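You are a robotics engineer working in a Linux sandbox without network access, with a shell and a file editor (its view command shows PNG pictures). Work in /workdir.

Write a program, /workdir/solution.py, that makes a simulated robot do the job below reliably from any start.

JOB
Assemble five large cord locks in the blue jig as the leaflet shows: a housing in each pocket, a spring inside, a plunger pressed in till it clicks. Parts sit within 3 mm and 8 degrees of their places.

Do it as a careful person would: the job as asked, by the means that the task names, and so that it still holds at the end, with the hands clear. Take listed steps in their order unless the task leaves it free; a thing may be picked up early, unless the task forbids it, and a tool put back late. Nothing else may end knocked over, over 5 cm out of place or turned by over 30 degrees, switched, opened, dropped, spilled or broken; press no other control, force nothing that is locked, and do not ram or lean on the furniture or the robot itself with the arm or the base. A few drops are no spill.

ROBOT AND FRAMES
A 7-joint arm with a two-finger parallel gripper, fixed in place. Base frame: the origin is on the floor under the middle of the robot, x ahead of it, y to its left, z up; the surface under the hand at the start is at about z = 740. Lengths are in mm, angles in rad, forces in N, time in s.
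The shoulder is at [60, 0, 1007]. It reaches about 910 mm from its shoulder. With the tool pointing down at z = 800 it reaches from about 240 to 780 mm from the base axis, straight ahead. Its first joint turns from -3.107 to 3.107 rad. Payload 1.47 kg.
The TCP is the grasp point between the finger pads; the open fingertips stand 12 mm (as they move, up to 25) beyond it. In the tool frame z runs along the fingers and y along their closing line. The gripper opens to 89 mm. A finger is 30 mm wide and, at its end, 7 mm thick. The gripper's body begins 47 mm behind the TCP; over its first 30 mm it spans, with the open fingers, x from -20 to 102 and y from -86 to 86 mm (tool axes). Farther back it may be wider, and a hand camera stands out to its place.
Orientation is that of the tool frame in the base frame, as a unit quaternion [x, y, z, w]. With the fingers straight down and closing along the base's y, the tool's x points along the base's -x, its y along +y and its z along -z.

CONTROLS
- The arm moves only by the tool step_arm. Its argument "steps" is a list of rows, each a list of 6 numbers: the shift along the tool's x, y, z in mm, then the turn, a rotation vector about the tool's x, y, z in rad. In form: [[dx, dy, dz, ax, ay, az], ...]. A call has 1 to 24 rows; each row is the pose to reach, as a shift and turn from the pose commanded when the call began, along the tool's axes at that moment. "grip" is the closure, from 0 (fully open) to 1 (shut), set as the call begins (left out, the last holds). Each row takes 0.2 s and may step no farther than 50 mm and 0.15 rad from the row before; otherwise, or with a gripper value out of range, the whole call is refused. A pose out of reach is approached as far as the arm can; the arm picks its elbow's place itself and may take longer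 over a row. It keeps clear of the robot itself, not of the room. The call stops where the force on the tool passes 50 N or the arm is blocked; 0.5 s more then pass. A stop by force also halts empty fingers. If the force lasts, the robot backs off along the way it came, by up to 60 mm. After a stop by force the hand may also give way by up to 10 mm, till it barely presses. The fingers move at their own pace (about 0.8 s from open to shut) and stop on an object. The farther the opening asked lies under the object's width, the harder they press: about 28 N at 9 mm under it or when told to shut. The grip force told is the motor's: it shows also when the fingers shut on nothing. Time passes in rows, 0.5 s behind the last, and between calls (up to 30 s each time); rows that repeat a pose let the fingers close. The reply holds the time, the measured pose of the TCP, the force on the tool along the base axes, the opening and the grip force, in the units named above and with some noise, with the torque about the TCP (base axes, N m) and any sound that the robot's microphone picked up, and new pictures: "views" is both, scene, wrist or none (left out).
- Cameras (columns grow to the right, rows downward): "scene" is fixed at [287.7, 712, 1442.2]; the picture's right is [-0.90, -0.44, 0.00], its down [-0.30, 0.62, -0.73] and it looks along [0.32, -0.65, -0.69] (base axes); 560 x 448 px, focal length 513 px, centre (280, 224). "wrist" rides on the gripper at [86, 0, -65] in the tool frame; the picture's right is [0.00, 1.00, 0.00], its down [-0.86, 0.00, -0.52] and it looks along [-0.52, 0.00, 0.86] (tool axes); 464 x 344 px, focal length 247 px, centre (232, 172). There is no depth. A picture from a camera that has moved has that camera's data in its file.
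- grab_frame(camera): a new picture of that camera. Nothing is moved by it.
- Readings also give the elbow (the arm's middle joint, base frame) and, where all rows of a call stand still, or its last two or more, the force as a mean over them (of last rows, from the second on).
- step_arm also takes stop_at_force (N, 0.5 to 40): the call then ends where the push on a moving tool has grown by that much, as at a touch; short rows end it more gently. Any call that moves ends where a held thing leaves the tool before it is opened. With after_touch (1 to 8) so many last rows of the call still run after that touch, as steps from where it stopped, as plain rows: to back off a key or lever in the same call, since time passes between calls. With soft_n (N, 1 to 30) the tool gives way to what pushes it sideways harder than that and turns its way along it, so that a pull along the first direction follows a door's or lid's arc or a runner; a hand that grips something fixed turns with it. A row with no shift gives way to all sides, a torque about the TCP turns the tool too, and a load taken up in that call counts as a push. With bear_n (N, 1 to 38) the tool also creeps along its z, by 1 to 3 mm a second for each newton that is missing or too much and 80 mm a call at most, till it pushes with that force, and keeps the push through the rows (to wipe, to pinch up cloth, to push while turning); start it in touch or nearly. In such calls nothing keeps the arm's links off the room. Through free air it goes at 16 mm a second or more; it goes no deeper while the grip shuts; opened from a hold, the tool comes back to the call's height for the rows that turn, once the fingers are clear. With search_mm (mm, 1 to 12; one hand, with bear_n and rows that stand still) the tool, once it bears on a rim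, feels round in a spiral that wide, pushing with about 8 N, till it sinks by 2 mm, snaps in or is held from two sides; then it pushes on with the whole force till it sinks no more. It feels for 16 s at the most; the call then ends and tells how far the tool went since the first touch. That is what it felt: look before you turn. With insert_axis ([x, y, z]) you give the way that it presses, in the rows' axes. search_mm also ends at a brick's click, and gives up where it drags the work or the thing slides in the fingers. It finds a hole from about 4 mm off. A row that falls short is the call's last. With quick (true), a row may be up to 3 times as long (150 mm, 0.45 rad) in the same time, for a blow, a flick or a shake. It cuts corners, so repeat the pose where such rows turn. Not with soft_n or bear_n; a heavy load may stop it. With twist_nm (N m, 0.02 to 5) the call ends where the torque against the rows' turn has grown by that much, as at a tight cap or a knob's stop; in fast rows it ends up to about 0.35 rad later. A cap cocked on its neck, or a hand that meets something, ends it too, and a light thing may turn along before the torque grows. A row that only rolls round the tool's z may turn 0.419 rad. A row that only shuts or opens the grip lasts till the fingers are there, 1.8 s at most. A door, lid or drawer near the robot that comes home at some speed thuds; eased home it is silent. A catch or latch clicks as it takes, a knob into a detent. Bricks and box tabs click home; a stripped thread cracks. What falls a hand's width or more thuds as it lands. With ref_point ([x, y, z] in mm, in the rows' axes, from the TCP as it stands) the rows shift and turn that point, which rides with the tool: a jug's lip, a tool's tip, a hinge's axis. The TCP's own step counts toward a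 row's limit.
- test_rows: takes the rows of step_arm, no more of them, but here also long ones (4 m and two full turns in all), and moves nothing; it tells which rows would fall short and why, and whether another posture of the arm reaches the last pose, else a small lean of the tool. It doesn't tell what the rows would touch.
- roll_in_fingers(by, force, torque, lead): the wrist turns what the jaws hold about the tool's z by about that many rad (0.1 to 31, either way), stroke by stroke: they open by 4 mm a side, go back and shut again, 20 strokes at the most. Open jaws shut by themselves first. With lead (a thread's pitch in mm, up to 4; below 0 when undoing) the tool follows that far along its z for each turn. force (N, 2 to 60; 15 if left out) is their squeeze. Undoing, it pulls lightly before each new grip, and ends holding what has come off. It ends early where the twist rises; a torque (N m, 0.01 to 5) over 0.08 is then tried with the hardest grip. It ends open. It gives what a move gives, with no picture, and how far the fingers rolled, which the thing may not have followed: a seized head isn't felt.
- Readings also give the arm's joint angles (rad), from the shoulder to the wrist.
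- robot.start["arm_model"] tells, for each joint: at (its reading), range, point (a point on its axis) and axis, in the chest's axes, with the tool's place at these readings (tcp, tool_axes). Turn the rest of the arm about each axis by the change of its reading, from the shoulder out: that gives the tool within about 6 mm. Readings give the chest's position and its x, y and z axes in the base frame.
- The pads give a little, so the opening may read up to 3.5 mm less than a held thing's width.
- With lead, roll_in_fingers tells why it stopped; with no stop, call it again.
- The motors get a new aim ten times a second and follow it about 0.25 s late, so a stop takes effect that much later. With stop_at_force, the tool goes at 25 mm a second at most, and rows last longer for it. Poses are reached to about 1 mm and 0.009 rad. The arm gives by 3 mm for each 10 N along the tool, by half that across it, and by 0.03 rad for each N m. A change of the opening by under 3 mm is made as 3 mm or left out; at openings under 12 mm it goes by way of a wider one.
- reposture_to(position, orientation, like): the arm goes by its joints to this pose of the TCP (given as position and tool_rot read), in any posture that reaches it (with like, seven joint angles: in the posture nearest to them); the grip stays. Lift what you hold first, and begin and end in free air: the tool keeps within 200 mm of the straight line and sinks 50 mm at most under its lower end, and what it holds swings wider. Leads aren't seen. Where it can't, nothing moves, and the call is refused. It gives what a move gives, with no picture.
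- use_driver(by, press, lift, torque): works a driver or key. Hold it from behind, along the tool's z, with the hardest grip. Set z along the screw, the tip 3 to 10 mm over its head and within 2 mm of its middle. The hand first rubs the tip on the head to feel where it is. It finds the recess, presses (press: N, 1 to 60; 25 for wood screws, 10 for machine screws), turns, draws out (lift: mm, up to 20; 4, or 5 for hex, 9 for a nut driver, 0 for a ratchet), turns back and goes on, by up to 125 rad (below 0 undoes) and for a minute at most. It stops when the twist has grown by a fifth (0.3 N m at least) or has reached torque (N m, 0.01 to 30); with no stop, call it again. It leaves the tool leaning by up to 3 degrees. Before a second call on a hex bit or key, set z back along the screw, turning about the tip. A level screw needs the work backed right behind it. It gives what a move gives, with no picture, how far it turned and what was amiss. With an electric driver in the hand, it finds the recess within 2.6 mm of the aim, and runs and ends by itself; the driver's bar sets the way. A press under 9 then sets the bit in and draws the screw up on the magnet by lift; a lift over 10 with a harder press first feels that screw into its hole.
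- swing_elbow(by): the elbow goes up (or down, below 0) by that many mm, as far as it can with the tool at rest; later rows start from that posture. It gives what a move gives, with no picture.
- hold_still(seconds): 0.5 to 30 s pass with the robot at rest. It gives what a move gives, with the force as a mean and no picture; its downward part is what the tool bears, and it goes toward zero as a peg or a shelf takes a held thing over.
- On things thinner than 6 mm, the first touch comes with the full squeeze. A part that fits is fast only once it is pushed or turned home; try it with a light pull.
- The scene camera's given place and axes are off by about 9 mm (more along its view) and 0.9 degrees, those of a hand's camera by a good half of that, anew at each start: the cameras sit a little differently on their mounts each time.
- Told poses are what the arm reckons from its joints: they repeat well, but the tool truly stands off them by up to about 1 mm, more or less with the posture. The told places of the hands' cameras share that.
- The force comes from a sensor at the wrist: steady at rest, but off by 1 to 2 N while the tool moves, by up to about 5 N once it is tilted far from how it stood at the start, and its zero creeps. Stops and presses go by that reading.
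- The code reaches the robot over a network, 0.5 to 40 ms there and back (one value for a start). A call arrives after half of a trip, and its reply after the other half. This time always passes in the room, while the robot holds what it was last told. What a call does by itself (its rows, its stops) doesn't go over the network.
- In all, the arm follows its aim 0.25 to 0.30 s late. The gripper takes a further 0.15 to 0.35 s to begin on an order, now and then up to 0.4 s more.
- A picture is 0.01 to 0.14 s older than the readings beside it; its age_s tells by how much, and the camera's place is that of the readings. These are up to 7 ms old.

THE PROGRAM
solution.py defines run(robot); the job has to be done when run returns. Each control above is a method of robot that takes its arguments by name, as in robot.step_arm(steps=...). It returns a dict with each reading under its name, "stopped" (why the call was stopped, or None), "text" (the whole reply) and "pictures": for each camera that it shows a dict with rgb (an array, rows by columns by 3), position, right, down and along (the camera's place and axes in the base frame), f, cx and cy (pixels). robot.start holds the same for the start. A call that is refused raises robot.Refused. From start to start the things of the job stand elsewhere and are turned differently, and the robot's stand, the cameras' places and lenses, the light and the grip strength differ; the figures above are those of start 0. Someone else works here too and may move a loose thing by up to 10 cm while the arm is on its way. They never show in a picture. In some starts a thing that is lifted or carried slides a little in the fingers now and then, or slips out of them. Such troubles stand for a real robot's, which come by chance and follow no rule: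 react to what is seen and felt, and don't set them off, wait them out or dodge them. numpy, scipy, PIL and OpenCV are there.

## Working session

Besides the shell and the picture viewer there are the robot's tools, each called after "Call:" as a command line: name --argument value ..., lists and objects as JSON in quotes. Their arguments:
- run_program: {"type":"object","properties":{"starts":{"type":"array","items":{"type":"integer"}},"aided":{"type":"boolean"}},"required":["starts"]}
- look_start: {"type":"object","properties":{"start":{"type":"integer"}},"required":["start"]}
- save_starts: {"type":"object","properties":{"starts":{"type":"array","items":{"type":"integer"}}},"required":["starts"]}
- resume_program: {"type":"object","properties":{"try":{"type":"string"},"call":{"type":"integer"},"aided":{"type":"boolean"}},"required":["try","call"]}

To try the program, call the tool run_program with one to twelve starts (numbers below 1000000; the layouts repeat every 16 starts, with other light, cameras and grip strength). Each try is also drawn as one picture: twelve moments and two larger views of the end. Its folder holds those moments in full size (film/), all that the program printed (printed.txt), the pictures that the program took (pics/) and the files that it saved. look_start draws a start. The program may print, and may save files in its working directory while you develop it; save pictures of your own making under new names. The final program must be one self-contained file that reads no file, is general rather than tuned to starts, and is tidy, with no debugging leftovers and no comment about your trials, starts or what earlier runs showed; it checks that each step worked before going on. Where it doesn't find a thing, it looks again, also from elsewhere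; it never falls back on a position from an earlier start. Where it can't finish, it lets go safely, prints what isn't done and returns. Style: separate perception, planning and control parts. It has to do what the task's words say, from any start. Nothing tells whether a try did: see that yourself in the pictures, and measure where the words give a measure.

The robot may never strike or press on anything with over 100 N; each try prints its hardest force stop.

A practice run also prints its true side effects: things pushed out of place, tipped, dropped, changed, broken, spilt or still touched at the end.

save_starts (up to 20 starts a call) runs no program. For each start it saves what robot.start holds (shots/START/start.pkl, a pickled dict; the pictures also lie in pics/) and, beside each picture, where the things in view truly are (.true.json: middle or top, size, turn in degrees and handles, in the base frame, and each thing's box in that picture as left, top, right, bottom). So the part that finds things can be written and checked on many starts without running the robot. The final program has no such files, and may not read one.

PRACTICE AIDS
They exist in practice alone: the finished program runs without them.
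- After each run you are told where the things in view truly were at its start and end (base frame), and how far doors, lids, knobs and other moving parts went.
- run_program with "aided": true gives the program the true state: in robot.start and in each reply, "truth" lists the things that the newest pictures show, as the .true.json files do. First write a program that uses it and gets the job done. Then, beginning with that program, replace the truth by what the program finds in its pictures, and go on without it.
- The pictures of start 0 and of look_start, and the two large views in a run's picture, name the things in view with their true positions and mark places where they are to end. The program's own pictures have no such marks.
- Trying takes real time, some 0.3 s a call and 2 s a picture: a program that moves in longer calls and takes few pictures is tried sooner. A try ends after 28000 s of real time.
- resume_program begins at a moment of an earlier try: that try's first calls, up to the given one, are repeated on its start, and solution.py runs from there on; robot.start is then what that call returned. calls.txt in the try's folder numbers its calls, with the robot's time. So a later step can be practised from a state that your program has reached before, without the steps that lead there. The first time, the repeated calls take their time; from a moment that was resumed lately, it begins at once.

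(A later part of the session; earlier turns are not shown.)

```bash
cd /workdir && wc -l src/*.py && ls runs | tail -30
```

```text
   16 src/00_head.py
   75 src/10_geometry.py
  178 src/15_shapes.py
  221 src/20_views.py
  122 src/22_jig.py
  191 src/24_bench.py
  195 src/26_parts.py
  109 src/28_world.py
  170 src/30_kinematics.py
  237 src/32_grasps.py
  138 src/40_arm.py
   41 src/45_pilot.py
  121 src/50_handling.py
  213 src/60_job.py
 2027 total
011_start10
011_start12
011_start13
011_start14
011_start2
011_start3
011_start5
011_start6
011_start7
011_start8
011_start9
012_start15
013_start0
014_start1
014_start2
014_start3
014_start4
015_start0
016_start10
016_start11
016_start12
016_start13
016_start14
016_start15
016_start3
016_start5
016_start6
016_start7
016_start8
016_start9
```

```bash
cd /workdir && cat src/00_head.py src/10_geometry.py src/15_shapes.py src/20_views.py
```

```text
"""Assemble five large cord locks in the blue jig (lengths in mm, angles in rad, forces in N).

Perception  finds the jig, calibrates the hand camera on it and on the fingers,
            and fits models of the parts to the pictures.
Planning    picks grasps, places to regrasp and routes, over a height map of the bench.
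Control     moves, grips, inserts and presses, and checks each step before the next.
"""

import collections
import itertools
import math
from functools import cached_property, lru_cache

import cv2
import numpy as np
from scipy.spatial.transform import Rotation
# ======================================================================
# Geometry
# ======================================================================

UP = np.array([0.0, 0.0, 1.0])


def rot(vector):
    """Rotation matrix of a rotation vector."""
    return cv2.Rodrigues(np.asarray(vector, float))[0]


def rotvec(matrix):
    return Rotation.from_matrix(matrix).as_rotvec()


def rot_x(angle):
    return rot([angle, 0, 0])


def rot_y(angle):
    return rot([0, angle, 0])


def rot_z(angle):
    return rot([0, 0, angle])


def unit(vector):
    return vector / np.linalg.norm(vector, axis=-1, keepdims=True)


def heading(vector):
    return math.atan2(vector[1], vector[0])


def wrap(angle, period=2 * math.pi):
    return (angle + period / 2) % period - period / 2


def hand_axes(yaw, tilt=0.0):
    """Tool orientation with the camera's side toward `yaw`; with a positive
    tilt the fingers point that way too and the camera rides on top."""
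    return rot_z(yaw) @ rot_y(-tilt) @ np.diag([1.0, -1.0, -1.0])


def box(xs, ys, zs):
    return np.array([[x, y, z] for x in xs for y in ys for z in zs], float)


class Pose:
    """A rigid placement; `a * b` chains two, `a(points)` moves points."""

    def __init__(self, p=(0, 0, 0), R=np.eye(3)):
        self.p, self.R = np.array(p, float), np.array(R, float)

    def __call__(self, points):
        return np.asarray(points) @ self.R.T + self.p

    def __mul__(self, other):
        return Pose(self(other.p), self.R @ other.R)

    def inverse(self):
        return Pose(-self.p @ self.R, self.R.T)

    def shifted(self, shift):
        return Pose(self.p + shift, self.R)

    def nudged(self, step):
        """Shifted by step[:3] and turned about its own origin by step[3:]."""
        return Pose(self.p + step[:3], rot(step[3:6]) @ self.R)

    def gap(self, other):
        """The step that `nudged` needs to get to the other pose."""
        return np.r_[other.p - self.p, rotvec(other.R @ self.R.T)]
# ======================================================================
# Shapes of the things and of the hand
# ======================================================================

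TABLE_Z = 740.0                      # about; the jig's fit gives the true height
JIG_SIZE = (235.6, 39.7, 22.0)
POCKET_XS = (-92.0, -46.0, 0.0, 46.0, 92.0)
POCKETS = range(len(POCKET_XS))
POCKET_SIZE = (29.8, 18.8)
POCKET_FLOOR = 6.0                   # heights are above the table
POCKET_CHAMFER = 1.5
BAR_SIZE = (230.0, 29.5, 12.0)
PEG_HEIGHT = 18.0
LOW_THINGS, TALL_THINGS = 48, 125    # heights allowed for the things beside the work
MOUTH_HEIGHT = 42.0                  # of a seated housing
PLUNGER_TOP = 54.0                   # of a plunger that rests on its spring
FULL_OPENING = 89.0
FINGER_HALF_WIDTH = 15.7


def loft(rings, power=2.0, count=16):
    """Vertices of stacked superellipses, each (z, half width, half thickness)."""
    t = np.arange(count) * 2 * math.pi / count
    c, s = (np.sign(v) * np.abs(v) ** (2 / power) for v in (np.cos(t), np.sin(t)))
    return np.vstack([np.c_[a * c, b * s, np.full(count, z)] for z, a, b in rings])


def slab(levels, half_thickness):
    """Vertices of a flat piece whose outline is given as (z, half width)."""
    return np.vstack([box((-w, w), (-half_thickness, half_thickness), (z,)) for z, w in levels])


def face_openings(half_thickness, *outlines):
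    """The same openings, each a list of (x, z), on both faces of a part."""
    return [(np.insert(np.array(points, float), 1, side * half_thickness, axis=1), np.array([0, side, 0]))
            for points in outlines for side in (-1, 1)]


def circle(z, radius):
    return [(radius * math.cos(a), z + radius * math.sin(a)) for a in np.arange(12) * math.pi / 6]


class Grip:
    """A way to pinch a part, in the part's frame: the closing line, the width
    along it and the patches of points on which the pads must bear. Only a
    `square` grip, on two opposite faces, fixes how the part sits in the hand."""

    def __init__(self, axis, width, patches, cost=0.0, square=True):
        self.axis, self.width, self.patches, self.cost, self.square = axis, width, patches, cost, square
        self.middle = np.mean([patch.mean(axis=0) for patch in patches], axis=0)


def face_grip(axis, width, first, second, cost=0.0):
    """The grip along axis 0 or 1, on faces of these extents along the two other axes."""
    spans = [np.linspace(low, high, 1 + high - low) for low, high in (first, second)]
    return Grip(np.eye(3)[axis], width, [box(*spans[:axis], (0,), *spans[axis:])], cost)


class Kind:
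    """A kind of part, as convex pieces about its middle: x is its width, y its
    thickness and z points up in the finished lock."""

    def __init__(self, name, pieces, openings, rests, grips, seat, drop):
        self.name, self.pieces, self.grips = name, pieces, grips
        self.vertices, self.bulk = np.vstack(pieces), pieces[:2]
        self.size = np.ptp(self.vertices, axis=0)
        self.openings = openings     # the rim and the outward normal of each
        self.rests = rests           # the orientations in which it can rest, the likeliest first
        self.seat = seat             # the height of its middle in the jig
        self.drop = drop             # from how far above that it slides home by itself

    def lift(self, R):
        """How high its middle is when it rests in this orientation."""
        return -(self.vertices @ R[2]).min()

    def yaws(self, rest):
        """Turns about the vertical that make it look different in this orientation."""
        standing = abs(rest[2, 2]) > 0.5
        if self is SPRING:
            return [0.0] if standing else np.arange(12) * math.pi / 12
        return np.arange(10 if standing else 20) * math.pi / 10


UPRIGHT, ON_FACE, ON_EDGE, UPSIDE_DOWN = np.eye(3), rot_x(math.pi / 2), rot_y(math.pi / 2), rot_x(math.pi)

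HOUSING = Kind(
    "housing",
    [loft([(-18, 8.6, 6.1), (-15, 10.8, 7.9), (-10, 12.95, 8.45), (-4, 13.9, 8.85), (2, 14.1, 8.95),
           (8, 13.65, 8.95), (14, 12.0, 8.55), (18, 10.5, 7.5)], power=4.4, count=24)],
    openings=[(box((-8.3, 8.3), (-6.2, 6.2), (18,)), UP)] + face_openings(8.9, circle(7.5, 4.45)),
    rests=[UPRIGHT, ON_FACE, ON_EDGE, UPSIDE_DOWN],
    grips=[face_grip(1, 17.9, (-7, 7), (-5, 10)), face_grip(0, 28.2, (-4, 4), (-5, 6), 0.3)],
    seat=24.0, drop=5.0)
SPRING = Kind(
    "spring",
    [loft([(-9, 4.4, 4.4), (9, 4.4, 4.4)])],
    openings=[],
    rests=[UPRIGHT, ON_FACE],
    grips=[face_grip(0, 8.8, (-1, 1), (-9, 9))],
    seat=18.0, drop=26.0)
PLUNGER = Kind(
    "plunger",
    [slab([(15.4, 2.6), (14.5, 5.7), (13.3, 6.55), (-10.4, 6.55)], 4.35),
     loft([(-10.4, 2.35, 2.35), (-13.5, 2.35, 2.35), (-15.4, 1.25, 1.25)], count=8),
     slab([(-8, 6.55), (-10.4, 6.9)], 4.35)],
    openings=face_openings(4.35, circle(-0.55, 4.35), [(x, z) for x in (-4.35, 4.35) for z in (6.5, 11.4)]),
    rests=[ON_FACE, ON_EDGE, UPRIGHT, UPSIDE_DOWN],
    grips=[face_grip(0, 13.7, (-4, 4), (-10, 13)), face_grip(1, 8.7, (-6, 6), (-10, 14))],
    seat=38.6, drop=7.0)
KINDS = (HOUSING, SPRING, PLUNGER)   # in the leaflet's order


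class Part:
    def __init__(self, kind, pose, score=0.0):
        self.kind, self.pose, self.score = kind, pose, score

    @property
    def vertices(self):
        return self.pose(self.kind.vertices)

    @property
    def lying(self):
        return abs(self.pose.R[2, 2]) < 0.7

    def end_for_end(self):
        """The part the other way round, with its body in the same place."""
        return Part(self.kind, self.pose * Pose([0, 0, 5 if self.kind is PLUNGER else 0], UPSIDE_DOWN))

    def distance(self, point):
        return float(np.linalg.norm((self.pose.p - point)[:2]))


def finger_reach(opening):
    """How far the fingertips stand beyond the TCP: they move on an arc."""
    return float(np.interp(opening, (0, 8, 18, 27, 36, 50, 60, 70, 80, 88.8),
                           (23.3, 23.85, 24.06, 23.87, 23.3, 21.7, 19.9, 17.53, 14.5, 11.16)))


def finger_pieces(opening):
    """Convex pieces of both fingers in the tool frame: plate, pad, rib and link."""
    w = FINGER_HALF_WIDTH
    pieces = [box((-w, w), (1.5, 6.8), (-1.2, -42)),
              np.vstack([box((0.8 - w, w - 0.8), (0, 1.5), (-2.5, -39)), box((2.8 - w, w - 2.8), (0, 1.5), (0,))]),
              box((-7.7, 7.7), (6.8, 13.8), (-10.3, -42)),
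              np.vstack([box((-19, 19), (4, 18), (-41,)), box((-19, 19), (-6, 26), (-80,))])]
    root = np.array([0, 0.1 + 0.502 * opening, finger_reach(opening)])
    return [(piece + root) * (1, side, 1) for side in (-1, 1) for piece in pieces]


def box_skin(xs, ys, zs, step):
    """Points that cover the faces of a box."""
    axes = [np.linspace(a, b, max(2, math.ceil(abs(b - a) / step) + 1)) for a, b in (xs, ys, zs)]
    points = box(*axes)
    return points[np.any([(points[:, i] == a[0]) | (points[:, i] == a[-1]) for i, a in enumerate(axes)], axis=0)]


@lru_cache(maxsize=64)
def finger_points(opening, step=2.5):
    """Points on the ends of the fingers, in the tool frame."""
    w = FINGER_HALF_WIDTH
    one = np.vstack([box_skin((-w, w), (0, 7), (0, -30), step), box_skin((-8, 8), (7, 14), (-10, -30), step)])
    one += (0, 0.502 * opening, finger_reach(opening))
    return np.vstack([one, one * (1, -1, 1)])


@lru_cache(maxsize=64)
def body_points(opening):
    """Points on the rest of the hand and on its camera, in the tool frame."""
    root, wide, tip = opening / 2 + 20, max(opening / 2 + 42, 56), finger_reach(opening)
    return np.vstack([box_skin((-19, 19), (-root, root), (tip - 30, -47), 12),
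                      box_skin((-22, 22), (-wide, wide), (-47, -77), 15),
                      box_skin((-40, 40), (-58, 58), (-77, -160), 20),
                      box_skin((-15, 15), (-17, 17), (-30, 0), 10) @ rot_y(-0.54).T + (86, 0, -65),
                      box_skin((40, 95), (-8, 8), (-90, -135), 15)])


def hand_points(opening, step=2.5):
    return np.vstack([finger_points(opening, step), body_points(opening)])
# ======================================================================
# Perception: pictures and outlines
# ======================================================================

def sample(image, uv, outside=0.0, border=cv2.BORDER_CONSTANT):
    """The image's values at points of any array shape."""
    flat = np.asarray(uv, np.float32).reshape(-1, 2)
    grid = np.zeros((-(-max(len(flat), 1) // 256) * 256, 2), np.float32)
    grid[:len(flat)] = flat
    values = cv2.remap(image, grid.reshape(-1, 256, 2), None, cv2.INTER_LINEAR,
                       borderMode=border, borderValue=outside)
    return values.ravel()[:len(flat)].reshape(np.shape(uv)[:-1])


def disc(size):
    return cv2.getStructuringElement(cv2.MORPH_ELLIPSE, (size, size))


def ramp(values, zero, one):
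    return np.clip((values - zero) / (one - zero), 0, 1).astype(np.float32)


def paint_hull(image, uv, value):
    cv2.fillConvexPoly(image, cv2.convexHull(np.round(np.asarray(uv) * 16).astype(np.int32)), value, cv2.LINE_8, 4)


class Camera:
    """The hand camera's place on the tool: as told at first, then as calibrated."""

    def __init__(self, start):
        self.mount = tool_pose(start).inverse() * camera_pose(start["pictures"]["wrist"])


def tool_pose(reading):
    return Pose(reading["position"], Rotation.from_quat(reading["tool_rot"]).as_matrix())


def camera_pose(picture):
    axes = np.c_[picture["right"], picture["down"], picture["along"]]
    return Pose(picture["position"], Rotation.from_matrix(axes).as_matrix())


class View:
    """A picture, the place it was taken from and the maps made from it.
    With a `camera` it is the hand camera's picture, else the scene camera's."""

    def __init__(self, reading, camera=None):
        picture = reading["pictures"]["wrist" if camera else "scene"]
        self.rgb, self.f, self.size = picture["rgb"], picture["f"], picture["rgb"].shape[1::-1]
        self.centre = np.array([picture["cx"], picture["cy"]]) - 0.5
        self.camera, self.told = camera, camera_pose(picture)
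        self.tool, self.opening = tool_pose(reading), reading["opening"]

    @property
    def pose(self):
        return self.tool * self.camera.mount if self.camera else self.told

    def project(self, points, pose=None):
        pose = pose or self.pose
        local = (points - pose.p) @ pose.R
        return local[..., :2] / np.maximum(local[..., 2:], 5.0) * self.f + self.centre

    def on_plane(self, uv, z):
        """The points at height z that these pixels show."""
        pose = self.pose
        rays = np.c_[(uv - self.centre) / self.f, np.ones(len(uv))] @ pose.R.T
        return pose.p + rays * ((z - pose.p[2]) / np.minimum(rays[:, 2], -1e-3))[:, None]

    def homography(self, origin, x_step, y_step):
        """From the cells of a flat grid to pixels."""
        pose = self.pose
        lens = np.array([[self.f, 0, self.centre[0]], [0, self.f, self.centre[1]], [0, 0, 1]])
        return lens @ pose.R.T @ np.c_[x_step, y_step, origin - pose.p]

    def scale(self, point):
        """Pixels to a mm at that point."""
        pose = self.pose
        return self.f / max((point - pose.p) @ pose.R[:, 2], 20.0)

    @cached_property
    def unmasked(self):
        """1 where the hand hides nothing."""
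        mask = np.ones(self.rgb.shape[:2], np.uint8)
        if self.camera:
            for piece in finger_pieces(self.opening):
                paint_hull(mask, self.project(piece, self.camera.mount), 0)
        return cv2.erode(mask, disc(5)).astype(np.float32)

    @cached_property
    def colour(self):
        """The picture as shares of the bare table's colour nearby."""
        image = self.rgb.astype(np.float32) + 1
        small = cv2.resize(image, None, fx=0.25, fy=0.25, interpolation=cv2.INTER_AREA)
        value = small.max(axis=2)
        pale = (small.min(axis=2) > 0.62 * value) & (value > 0.7 * np.percentile(value, 70))
        typical = np.median(small[pale] if pale.any() else small.reshape(-1, 3), axis=0)
        share = small / typical
        bare = (np.ptp(share, axis=2) < 0.12) & (share.mean(axis=2) > 0.7) & (share.mean(axis=2) < 1.4)
        weight = cv2.GaussianBlur(bare.astype(np.float32), (0, 0), 7)[..., None]
        level = (cv2.GaussianBlur(small * bare[..., None], (0, 0), 7) + 0.03 * typical) / (weight + 0.03)
        return image / cv2.resize(level, self.size)

    @cached_property
    def value(self):
        return self.colour.max(axis=2)

    @cached_property
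    def blueness(self):
        return self.colour[..., 2] - self.colour[..., 0]

    @cached_property
    def redness(self):
        return -cv2.GaussianBlur(self.blueness, (0, 0), 0.8) / (cv2.GaussianBlur(self.value, (0, 0), 0.8) + 0.1)

    @cached_property
    def dark(self):
        """1 for black plastic, 0 for table, wood and jig."""
        return ramp(self.value, 0.8, 0.56) * ramp(self.redness, 0.13, 0.05) * ramp(self.redness, -0.42, -0.26)

    @cached_property
    def gleam(self):
        """How far thin bright lines stand out, with the gaps between them filled."""
        pale = cv2.GaussianBlur(np.minimum(self.colour[..., 2], self.colour[..., 0] + 0.15), (0, 0), 0.6)
        lines = pale - np.maximum(cv2.morphologyEx(pale, cv2.MORPH_OPEN, disc(7)), 0.75)
        return cv2.morphologyEx(np.clip(lines, 0, 0.25), cv2.MORPH_CLOSE, disc(9))

    @cached_property
    def wire(self):
        """1 for the coils of a spring."""
        return ramp(self.gleam, 0.035, 0.11)

    @cached_property
    def lightness(self):
        """Rises from black plastic to anything else, dark wood too."""
        return self.value + np.abs(self.blueness)

    @cached_property
    def stuff(self):
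        """1 where something other than the table shows, be it lit or shaded."""
        colour = cv2.GaussianBlur(self.colour, (0, 0), 1.0)
        odd = (colour.max(axis=2) < 0.45) | (np.ptp(colour, axis=2) > 0.24 * colour.max(axis=2)) | (self.wire > 0.6)
        return cv2.morphologyEx(odd.astype(np.float32), cv2.MORPH_CLOSE, disc(19))

    @cached_property
    def blue(self):
        r, g, b = cv2.split(cv2.GaussianBlur(self.colour, (0, 0), 0.7))
        return ((b - r > 0.35 * b) & (b - r > 0.12) & (b > g)).astype(np.uint8)


def outline(pieces, spacing):
    """Points on the joint outline of projected convex pieces. Each lies between
    vertices i and j (counted through all pieces), the share w along; returns
    i, j, w and the outward normals."""
    hulls = []
    for uv in pieces:
        order = cv2.convexHull(uv.astype(np.float32), returnPoints=False)[:, 0]
        sides = np.roll(uv[order], -1, axis=0) - uv[order]
        lengths = np.linalg.norm(sides, axis=1) + 1e-9
        hulls.append((order, lengths, np.c_[sides[:, 1], -sides[:, 0]] / lengths[:, None]))
    found, first = [], 0
    for uv, (order, lengths, normals) in zip(pieces, hulls):
        ends = np.cumsum(lengths)
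        along = np.arange(spacing / 2, ends[-1], spacing)
        side = np.searchsorted(ends, along)
        i, j, w = order[side], np.roll(order, -1)[side], (1 - (ends[side] - along) / lengths[side])[:, None]
        probes = uv[i] * (1 - w) + uv[j] * w + 0.7 * normals[side]
        free = np.ones(len(side), bool)
        for other, (other_order, _, other_normals) in zip(pieces, hulls):
            if other is not uv:
                free &= (probes @ other_normals.T - (other[other_order] * other_normals).sum(axis=1)).max(axis=1) > 0
        found.append((i[free] + first, j[free] + first, w[free], normals[side][free]))
        first += len(uv)
    return [np.concatenate(column) for column in zip(*found)]


def outline_points(view, pieces, spacing, pose=None):
    """The points of the pieces that make their outline, and its normals."""
    i, j, w, normals = outline([view.project(piece, pose) for piece in pieces], spacing)
    vertices = np.vstack(pieces)
    return vertices[i] * (1 - w) + vertices[j] * w, normals


def find_edges(image, uv, normals, reach):
    """Where the image rises most along each normal, within `reach` pixels, and how steeply."""
    steps = np.arange(-reach - 1, reach + 1.01, 0.5)
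    across = normals[:, ::-1] * (-1, 1)
    lines = uv[:, None] + normals[:, None] * steps[:, None]
    profile = sum(sample(image, lines + k * across[:, None], np.nan) for k in (-1, 0, 1)) / 3
    slope, steps = np.nan_to_num(profile[:, 2:] - profile[:, :-2]), steps[2:-2]
    before, middle, after = slope[:, :-2], slope[:, 1:-1], slope[:, 2:]
    merit = np.where((middle >= after) & (middle > before), middle * np.exp(-0.6 * (steps / reach) ** 2), 0)
    best = merit.argmax(axis=1)
    a, b, c = (values[np.arange(len(uv)), best] for values in (before, middle, after))
    offset = steps[best] + np.clip(0.25 * (a - c) / np.minimum(a - 2 * b + c, -1e-6), -0.25, 0.25)
    return uv + normals * offset[:, None], np.where(merit.max(axis=1, initial=0) > 0, b, 0)


class EdgeMatch:
    """Points of a model, each with the edge that was found near it in a view."""

    def __init__(self, view, points, uv, normals, image, reach, least):
        found, strength = find_edges(image, uv, normals, reach)
        good = strength > least
        self.view, self.points, self.normals, self.found = view, points[good], normals[good], found[good]
        self.asked = len(points)

    def errors(self, pose, camera=None):
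        return ((self.view.project(pose(self.points), camera) - self.found) * self.normals).sum(axis=1)


def solve(errors, start, spread, stiffness=1e-3):
    """Robust least squares by a few Gauss-Newton steps. Errors well over `spread`
    count little; each unknown times its `stiffness` counts as one more error."""
    x = np.array(start, float)
    pull = np.diag(np.broadcast_to(stiffness, x.shape) ** 2.0)
    for _ in range(4):
        now = errors(x)
        slopes = np.array([(errors(x + 1e-4 * step) - now) / 1e-4 for step in np.eye(len(x))]).T
        weight = 1 / (1 + (now / spread) ** 2)
        x -= np.linalg.solve(slopes.T * weight @ slopes + pull, slopes.T @ (weight * now) + pull @ x)
    return x
```

```bash
cd /workdir && cat src/22_jig.py src/24_bench.py
```

```text
# ======================================================================
# Perception: the jig, and the camera's mounting
# ======================================================================

JIG_CORNERS = box(*[(-s / 2, s / 2) for s in JIG_SIZE[:2]], (0, JIG_SIZE[2]))
SMALL_TURNS = np.array([1, 1, 1, 0.01, 0.01, 0.01])   # fits count turns in hundredths of a rad


def spot_jig(view, shoulder):
    """The jig's frame, roughly, from one picture, or None. The frame stands on
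    the table, with x along the jig and y away from the robot."""
    count, labels = cv2.connectedComponents(cv2.morphologyEx(view.blue, cv2.MORPH_CLOSE, disc(5)))
    best = None
    for label in range(1, count):
        uv = np.argwhere(labels == label)[:, ::-1]
        if len(uv) < 150 or np.any(uv == 0) or np.any(uv == np.array(view.size) - 1):
            continue
        points = view.on_plane(uv, TABLE_Z + 0.7 * JIG_SIZE[2])[:, :2]
        middle, sides, angle = cv2.minAreaRect(points.astype(np.float32))
        if 195 < max(sides) < 300 and 30 < min(sides) < 95 and np.linalg.norm(middle - shoulder[:2]) < 950:
            if best is None or len(uv) > best[0]:
                best = len(uv), middle, math.radians(angle + (90 if sides[0] < sides[1] else 0))
    if best is None:
        return None
    frame = Pose([*best[1], TABLE_Z], rot_z(best[2]))
    return frame if frame.R[:, 1] @ (frame.p - shoulder) > 0 else frame * Pose(R=rot_z(math.pi))


def jig_edges(view, jig, reach, pockets):
    """Matches for the jig's outline, and for the far rims of the pockets."""
    points, normals = outline_points(view, [jig(JIG_CORNERS)], 5)
    uv = view.project(points)
    shown = (sample(view.unmasked, uv) > 0.99) & (sample(view.value, uv + 3 * normals) > 0.55)
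    matches = [EdgeMatch(view, jig.inverse()(points[shown]), uv[shown], normals[shown], -view.blueness, reach, 0.06)]
    if pockets:
        eye, points, inward = jig.inverse()(view.pose.p), [], []
        for x in POCKET_XS:
            for axis, side in itertools.product((0, 1), (-1, 1)):
                normal, along = -side * np.eye(3)[axis], np.eye(3)[1 - axis] * POCKET_SIZE[1 - axis]
                rim = np.array([x, 0, JIG_SIZE[2] - POCKET_CHAMFER]) - normal * POCKET_SIZE[axis] / 2
                if unit(eye - rim) @ normal > 0.15:
                    points += [(rim + t * along, rim + (t + 0.01) * along) for t in np.linspace(-0.35, 0.35, 5)]
                    inward += [rim + normal] * 5
        if points:
            points = np.array(points)
            uv, ahead = view.project(jig(points[:, 0])), view.project(jig(points[:, 1]))
            normals = unit(ahead - uv)[:, ::-1] * (-1, 1)
            normals *= np.sign(((view.project(jig(np.array(inward))) - uv) * normals).sum(axis=1))[:, None]
            shown = sample(view.unmasked, uv) > 0.99
            matches.append(EdgeMatch(view, points[shown, 0], uv[shown], normals[shown], -view.value, reach, 0.05))
    return matches


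def finger_edges(view, reach):
    """Matches for the outline of the fingers' ends."""
    mount, ends = view.camera.mount, finger_pieces(view.opening)
    points, normals = outline_points(view, ends[:3] + ends[4:7], 2, mount)
    uv = view.project(points, mount)
    shown = (points[:, 2] > finger_reach(view.opening) - 25) & (sample(view.value, uv + 5 * normals) > 0.6)
    return EdgeMatch(view, points[shown], uv[shown], normals[shown], view.value, reach, 0.1)


def moved_level(pose, step):
    """The pose shifted by step[:3] and turned about the vertical by step[3] hundredths of a rad."""
    return pose.nudged(np.r_[step[:3], 0, 0, step[3] / 100])


def fit_blue(views, jig, camera):
    """A first fit of jig and camera to the extent of the blue blob in each view."""
    ways = np.array([[math.cos(a), math.sin(a)] for a in np.arange(16) * math.pi / 8])
    extents = []
    for view in views:
        count, labels = cv2.connectedComponents(cv2.morphologyEx(view.blue, cv2.MORPH_CLOSE, disc(7)))
        guess = np.zeros(labels.shape, np.uint8)
        paint_hull(guess, view.project(jig(JIG_CORNERS)), 1)
        overlap = np.bincount(labels[guess > 0], minlength=count)[1:]
        if overlap.size and overlap.max() > 0.1 * guess.sum():
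            uv = np.argwhere(labels == 1 + overlap.argmax())[:, ::-1]
            tips = uv[(uv @ ways.T).argmax(axis=0)]
            whole = np.all((tips > 4) & (tips < np.array(view.size) - 5), axis=1)
            extents.append((view, ways[whole], (tips * ways).sum(axis=1)[whole]))

    def errors(x):
        corners, mount = moved_level(jig, x[6:])(JIG_CORNERS), camera.mount.nudged(x[:6] * SMALL_TURNS)
        return np.concatenate([(view.project(corners, view.tool * mount) @ way.T).max(axis=0) - extent
                               for view, way, extent in extents])

    x = np.zeros(10)
    for spread in (30, 8, 2):
        x = solve(errors, x, spread, [0.4, 0.4, 0.4, 3, 3, 3, 0.01, 0.01, 0.7, 0.01])
    camera.mount = camera.mount.nudged(x[:6] * SMALL_TURNS)
    return moved_level(jig, x[6:])


def calibrate(views, jig, camera):
    """Fits the camera's mounting and the jig's frame to views of the empty jig
    from several sides. Returns the frame and the share of edges that agree."""
    jig = fit_blue(views, jig, camera)
    for reach, with_fingers in ((5, False), (3, False), (6, True), (3, True), (2, True)):
        for view in views:
            view.__dict__.pop("unmasked", None)
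        fixed = [match for view in views for match in jig_edges(view, jig, reach, pockets=reach < 5)]
        carried = [finger_edges(view, reach) for view in views if with_fingers]

        def errors(x):
            frame, mount = moved_level(jig, x[6:]), camera.mount.nudged(x[:6] * SMALL_TURNS)
            return np.concatenate([match.errors(frame, match.view.tool * mount) for match in fixed]
                                  + [match.errors(Pose(), mount) for match in carried])

        x = solve(errors, np.zeros(10), reach / 4)
        agreeing = np.sum(np.abs(errors(x)) < 1) / max(1, sum(match.asked for match in fixed + carried))
        jig, camera.mount = moved_level(jig, x[6:]), camera.mount.nudged(x[:6] * SMALL_TURNS)
    return jig, agreeing


def jig_offset(view, jig):
    """How far the jig seems shifted as seen from this posture of the arm."""
    shift = np.zeros(3)
    for reach in (3, 2):
        matches = jig_edges(view, jig.shifted(shift), reach, pockets=True)
        shift = solve(lambda x: np.concatenate([m.errors(jig.shifted(x)) for m in matches]), shift, 1.0, 2.0)
    return np.clip(shift, -2, 2)
# ======================================================================
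# Perception: the bench as a height map
# ======================================================================

class Relief:
    """Heights above the table in 1 mm cells, in the jig's frame."""

    CORNER = np.array([-480.0, -340.0])
    SHAPE = (680, 960)

    def __init__(self, frame, heights=None):
        self.frame, self.into = frame, frame.inverse()
        self.heights = np.zeros(self.SHAPE, np.float32) if heights is None else heights.copy()
        self.grown = {}

    def add(self, local_points, height):
        """Raise the cells under these points' hull to that height."""
        cover = np.zeros(self.SHAPE, np.float32)
        paint_hull(cover, local_points[:, :2] - self.CORNER, float(height))
        np.maximum(self.heights, cover, out=self.heights)
        self.grown = {}

    def with_parts(self, parts):
        relief = Relief(self.frame, self.heights)
        for part in parts:
            points = self.into(part.vertices)
            top = points[:, 2].max()
            relief.add(points[points[:, 2] > top - 3], top)
            relief.add(points, max(top - 3, 0) if part.kind is HOUSING else top)
        return relief

    def lookup(self, x, y, margin):
        """The height at these coordinates of the frame, the highest within `margin`."""
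        if margin not in self.grown:
            self.grown[margin] = cv2.dilate(self.heights, disc(2 * margin + 1))
        columns = np.clip(x + np.float32(0.5 - self.CORNER[0]), 0, self.SHAPE[1] - 1).astype(np.int32)
        rows = np.clip(y + np.float32(0.5 - self.CORNER[1]), 0, self.SHAPE[0] - 1).astype(np.int32)
        return self.grown[margin].take(rows * self.SHAPE[1] + columns)

    def under(self, points, margin=0):
        """The z of the ground under points of the base frame."""
        local = self.into(points)
        return self.frame.p[2] + self.lookup(local[..., 0], local[..., 1], margin)

    def headroom(self, points, margin=0):
        return float((points[:, 2] - self.under(points, margin)).min())

    def headrooms(self, places, offsets, margin=0):
        """The headroom of one set of points at each of many places."""
        x, y, z = (place[:, None] + offset for place, offset in
                   zip(self.into(places).T.astype(np.float32), (offsets @ self.frame.R).T.astype(np.float32)))
        return (z - self.lookup(x, y, margin)).min(axis=1)

    def homography(self, view, height):
        return view.homography(self.frame([*self.CORNER, height]), *self.frame.R.T[:2])

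    def flatten(self, view, image, height):
        """What the image shows of the level plane at that height, cell by cell."""
        return cv2.warpPerspective(image, self.homography(view, height), self.SHAPE[::-1],
                                   flags=cv2.INTER_LINEAR | cv2.WARP_INVERSE_MAP)

    def mosaic(self, views, images, weights, height):
        """The images' weighted mean on that plane, and the sum of the weights."""
        total = sum(self.flatten(v, image * weight, height) for v, image, weight in zip(views, images, weights))
        count = sum(self.flatten(v, weight, height) for v, weight in zip(views, weights))
        return total / np.maximum(count, 1e-3), count

    def seen_from(self, view):
        """For each pixel, the height at which its ray meets the ground."""
        image = np.zeros(view.rgb.shape[:2], np.float32)
        for height in np.arange(0.0, self.heights.max() + 1, 2):
            solid = (self.heights >= max(height, 1)).astype(np.uint8)
            image[cv2.warpPerspective(solid, self.homography(view, height), view.size, flags=cv2.INTER_NEAREST) > 0] \
                = max(height, 1)
        return image


def rectangle(x, y, length, width, angle=0.0):
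    return Pose([x, y, 0], rot_z(angle))(box((-length / 2, length / 2), (-width / 2, width / 2), (0,)))


def jig_relief(jig):
    relief = Relief(jig)
    relief.add(JIG_CORNERS, JIG_SIZE[2])
    for x in POCKET_XS:
        for grow, height in ((1.0, JIG_SIZE[2] - 1), (-1.0, POCKET_FLOOR)):
            corners = rectangle(x, 0, POCKET_SIZE[0] + grow, POCKET_SIZE[1] + grow)
            paint_hull(relief.heights, corners[:, :2] - relief.CORNER, height)
    for side in (-1, 1):             # the tabs that it is screwed down by
        relief.add(rectangle(side * (JIG_SIZE[0] / 2 + 11), 0, 22, 24), 2)
        relief.add(rectangle(side * (JIG_SIZE[0] / 2 + 11), 0, 8, 8), 4)
    return relief


BAR_CORNERS = box(*[(-s / 2, s / 2) for s in BAR_SIZE[:2]], (0, BAR_SIZE[2]))


def add_bars(ground, views):
    """Finds the wooden bars by their colour and raises the ground under them."""
    wood, count = ground.mosaic(views, [ramp(v.redness, 0.06, 0.14) for v in views],
                                [v.unmasked for v in views], BAR_SIZE[2])
    solid = cv2.morphologyEx(((wood > 0.6) & (count > 0.5)).astype(np.uint8), cv2.MORPH_CLOSE, disc(3))
    for angle in np.radians(np.arange(-45, 46, 3)):
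        stick = np.zeros((161, 161), np.uint8)
        paint_hull(stick, rectangle(80, 80, 150, 1, angle)[:, :2], 1)
        wood[cv2.morphologyEx(solid, cv2.MORPH_OPEN, stick) > 0] += 2
    count, labels = cv2.connectedComponents((wood > 2).astype(np.uint8))
    bars = []
    for label in range(1, count):
        middle, sides, angle = cv2.minAreaRect(np.argwhere(labels == label)[:, ::-1].astype(np.float32))
        if 200 < max(sides) < 260 and 18 < min(sides) < 42:
            angle = math.radians(angle + (90 if sides[0] < sides[1] else 0))
            bars.append(fit_bar(ground.frame * Pose([*(middle + ground.CORNER), 0], rot_z(angle)), views))
    for bar in bars:
        ground.add(ground.into(bar(BAR_CORNERS)), BAR_SIZE[2])
    return bars


def fit_bar(bar, views):
    for reach in (6, 3):
        matches = []
        for view in views:
            points, normals = outline_points(view, [bar(BAR_CORNERS)], 6)
            shown = sample(view.unmasked, view.project(points)) > 0.99
            matches.append(EdgeMatch(view, bar.inverse()(points[shown]), view.project(points[shown]), normals[shown],
                                     -view.redness, reach, 0.04))
        step = solve(lambda x: np.concatenate([m.errors(moved_level(bar, x)) for m in matches]),
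                     np.zeros(4), reach / 3, [0.1, 0.1, 100, 0.1])
        bar = moved_level(bar, step)
    return bar


def leaflet_foot(frame, views):
    """The line (y at x = 0, slope) where the leaflet meets the table: the
    strongest long step from shade to paper behind the work."""
    relief = Relief(frame)
    value, count = relief.mosaic(views, [v.colour[..., 2] for v in views], [v.unmasked for v in views], 0)
    seen = cv2.erode((count > 0.9).astype(np.float32), disc(7))
    rise = np.clip(cv2.Sobel(value, -1, 0, 1) * seen, 0, 0.5)
    offsets, slopes, xs = np.arange(170.0, 260), np.arange(-0.15, 0.151, 0.005), np.arange(-170.0, 171, 4)
    ys = offsets[:, None, None] + slopes[:, None] * xs
    strength = np.percentile(sample(rise, np.stack(np.broadcast_arrays(xs, ys), axis=-1) - relief.CORNER), 30, axis=2)
    i, j = np.unravel_index(strength.argmax(), strength.shape)
    return (offsets[i], slopes[j]) if strength.max() > 0.1 else (185.0, 0.0)


def leaflet_wall(foot=185.0, slope=0.0):
    """The leaflets lean back behind the work; the hand keeps out of there."""
    y, x = np.indices(Relief.SHAPE, np.float32)
    behind = y + Relief.CORNER[1] - foot - slope * np.clip(x + Relief.CORNER[0], -230, 230)
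    return np.clip(behind / 0.36, 0, 280).astype(np.float32)


def blind_relief(frame):
    """What to keep above while the bench hasn't been looked over yet."""
    relief = Relief(frame)
    relief.heights[:] = TALL_THINGS
    relief.heights[:, np.abs(np.arange(Relief.SHAPE[1]) + Relief.CORNER[0]) < 330] = LOW_THINGS
    np.maximum(relief.heights, leaflet_wall(), out=relief.heights)
    return relief


def other_things(ground, views, parts, foot, slope):
    """The relief of everything but the parts. Whatever else shows on the bench
    is given a generous height, and what wasn't seen counts as tall."""
    images = []
    for view in views:
        known = (ground.seen_from(view) > 0).astype(np.uint8) | cover(view, parts)
        pixels = np.indices(known.shape)[::-1].reshape(2, -1).T
        x, y, _ = ground.into(view.on_plane(pixels, ground.frame.p[2])).T.reshape(3, *known.shape)
        paper = (np.abs(x) < 230) & (y > foot + slope * x - 3)
        images.append(view.stuff * (1 - cv2.dilate(known | paper, disc(7))))
    solid = np.zeros(Relief.SHAPE, np.uint8)
    for height in (12, 25):
        share, count = ground.mosaic(views, images, [view.unmasked for view in views], height)
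        solid |= share > 0.7
    solid = cv2.morphologyEx(cv2.morphologyEx(solid, cv2.MORPH_CLOSE, disc(21)), cv2.MORPH_OPEN, disc(11))
    far = (count < 0.5) | (np.abs(np.arange(Relief.SHAPE[1]) + Relief.CORNER[0]) > 385)
    layers = [ground.heights, cv2.dilate(solid, disc(7)) * np.float32(LOW_THINGS), far * np.float32(TALL_THINGS),
              leaflet_wall(foot, slope)]
    return Relief(ground.frame, np.maximum.reduce(layers))


def cover(view, parts):
    """1 where the parts lie in the picture."""
    mask = np.zeros(view.rgb.shape[:2], np.uint8)
    for part in parts:
        uv = view.project(part.vertices)
        if np.abs(uv - view.centre).max() < 2000:
            paint_hull(mask, uv, 1)
    return mask
```

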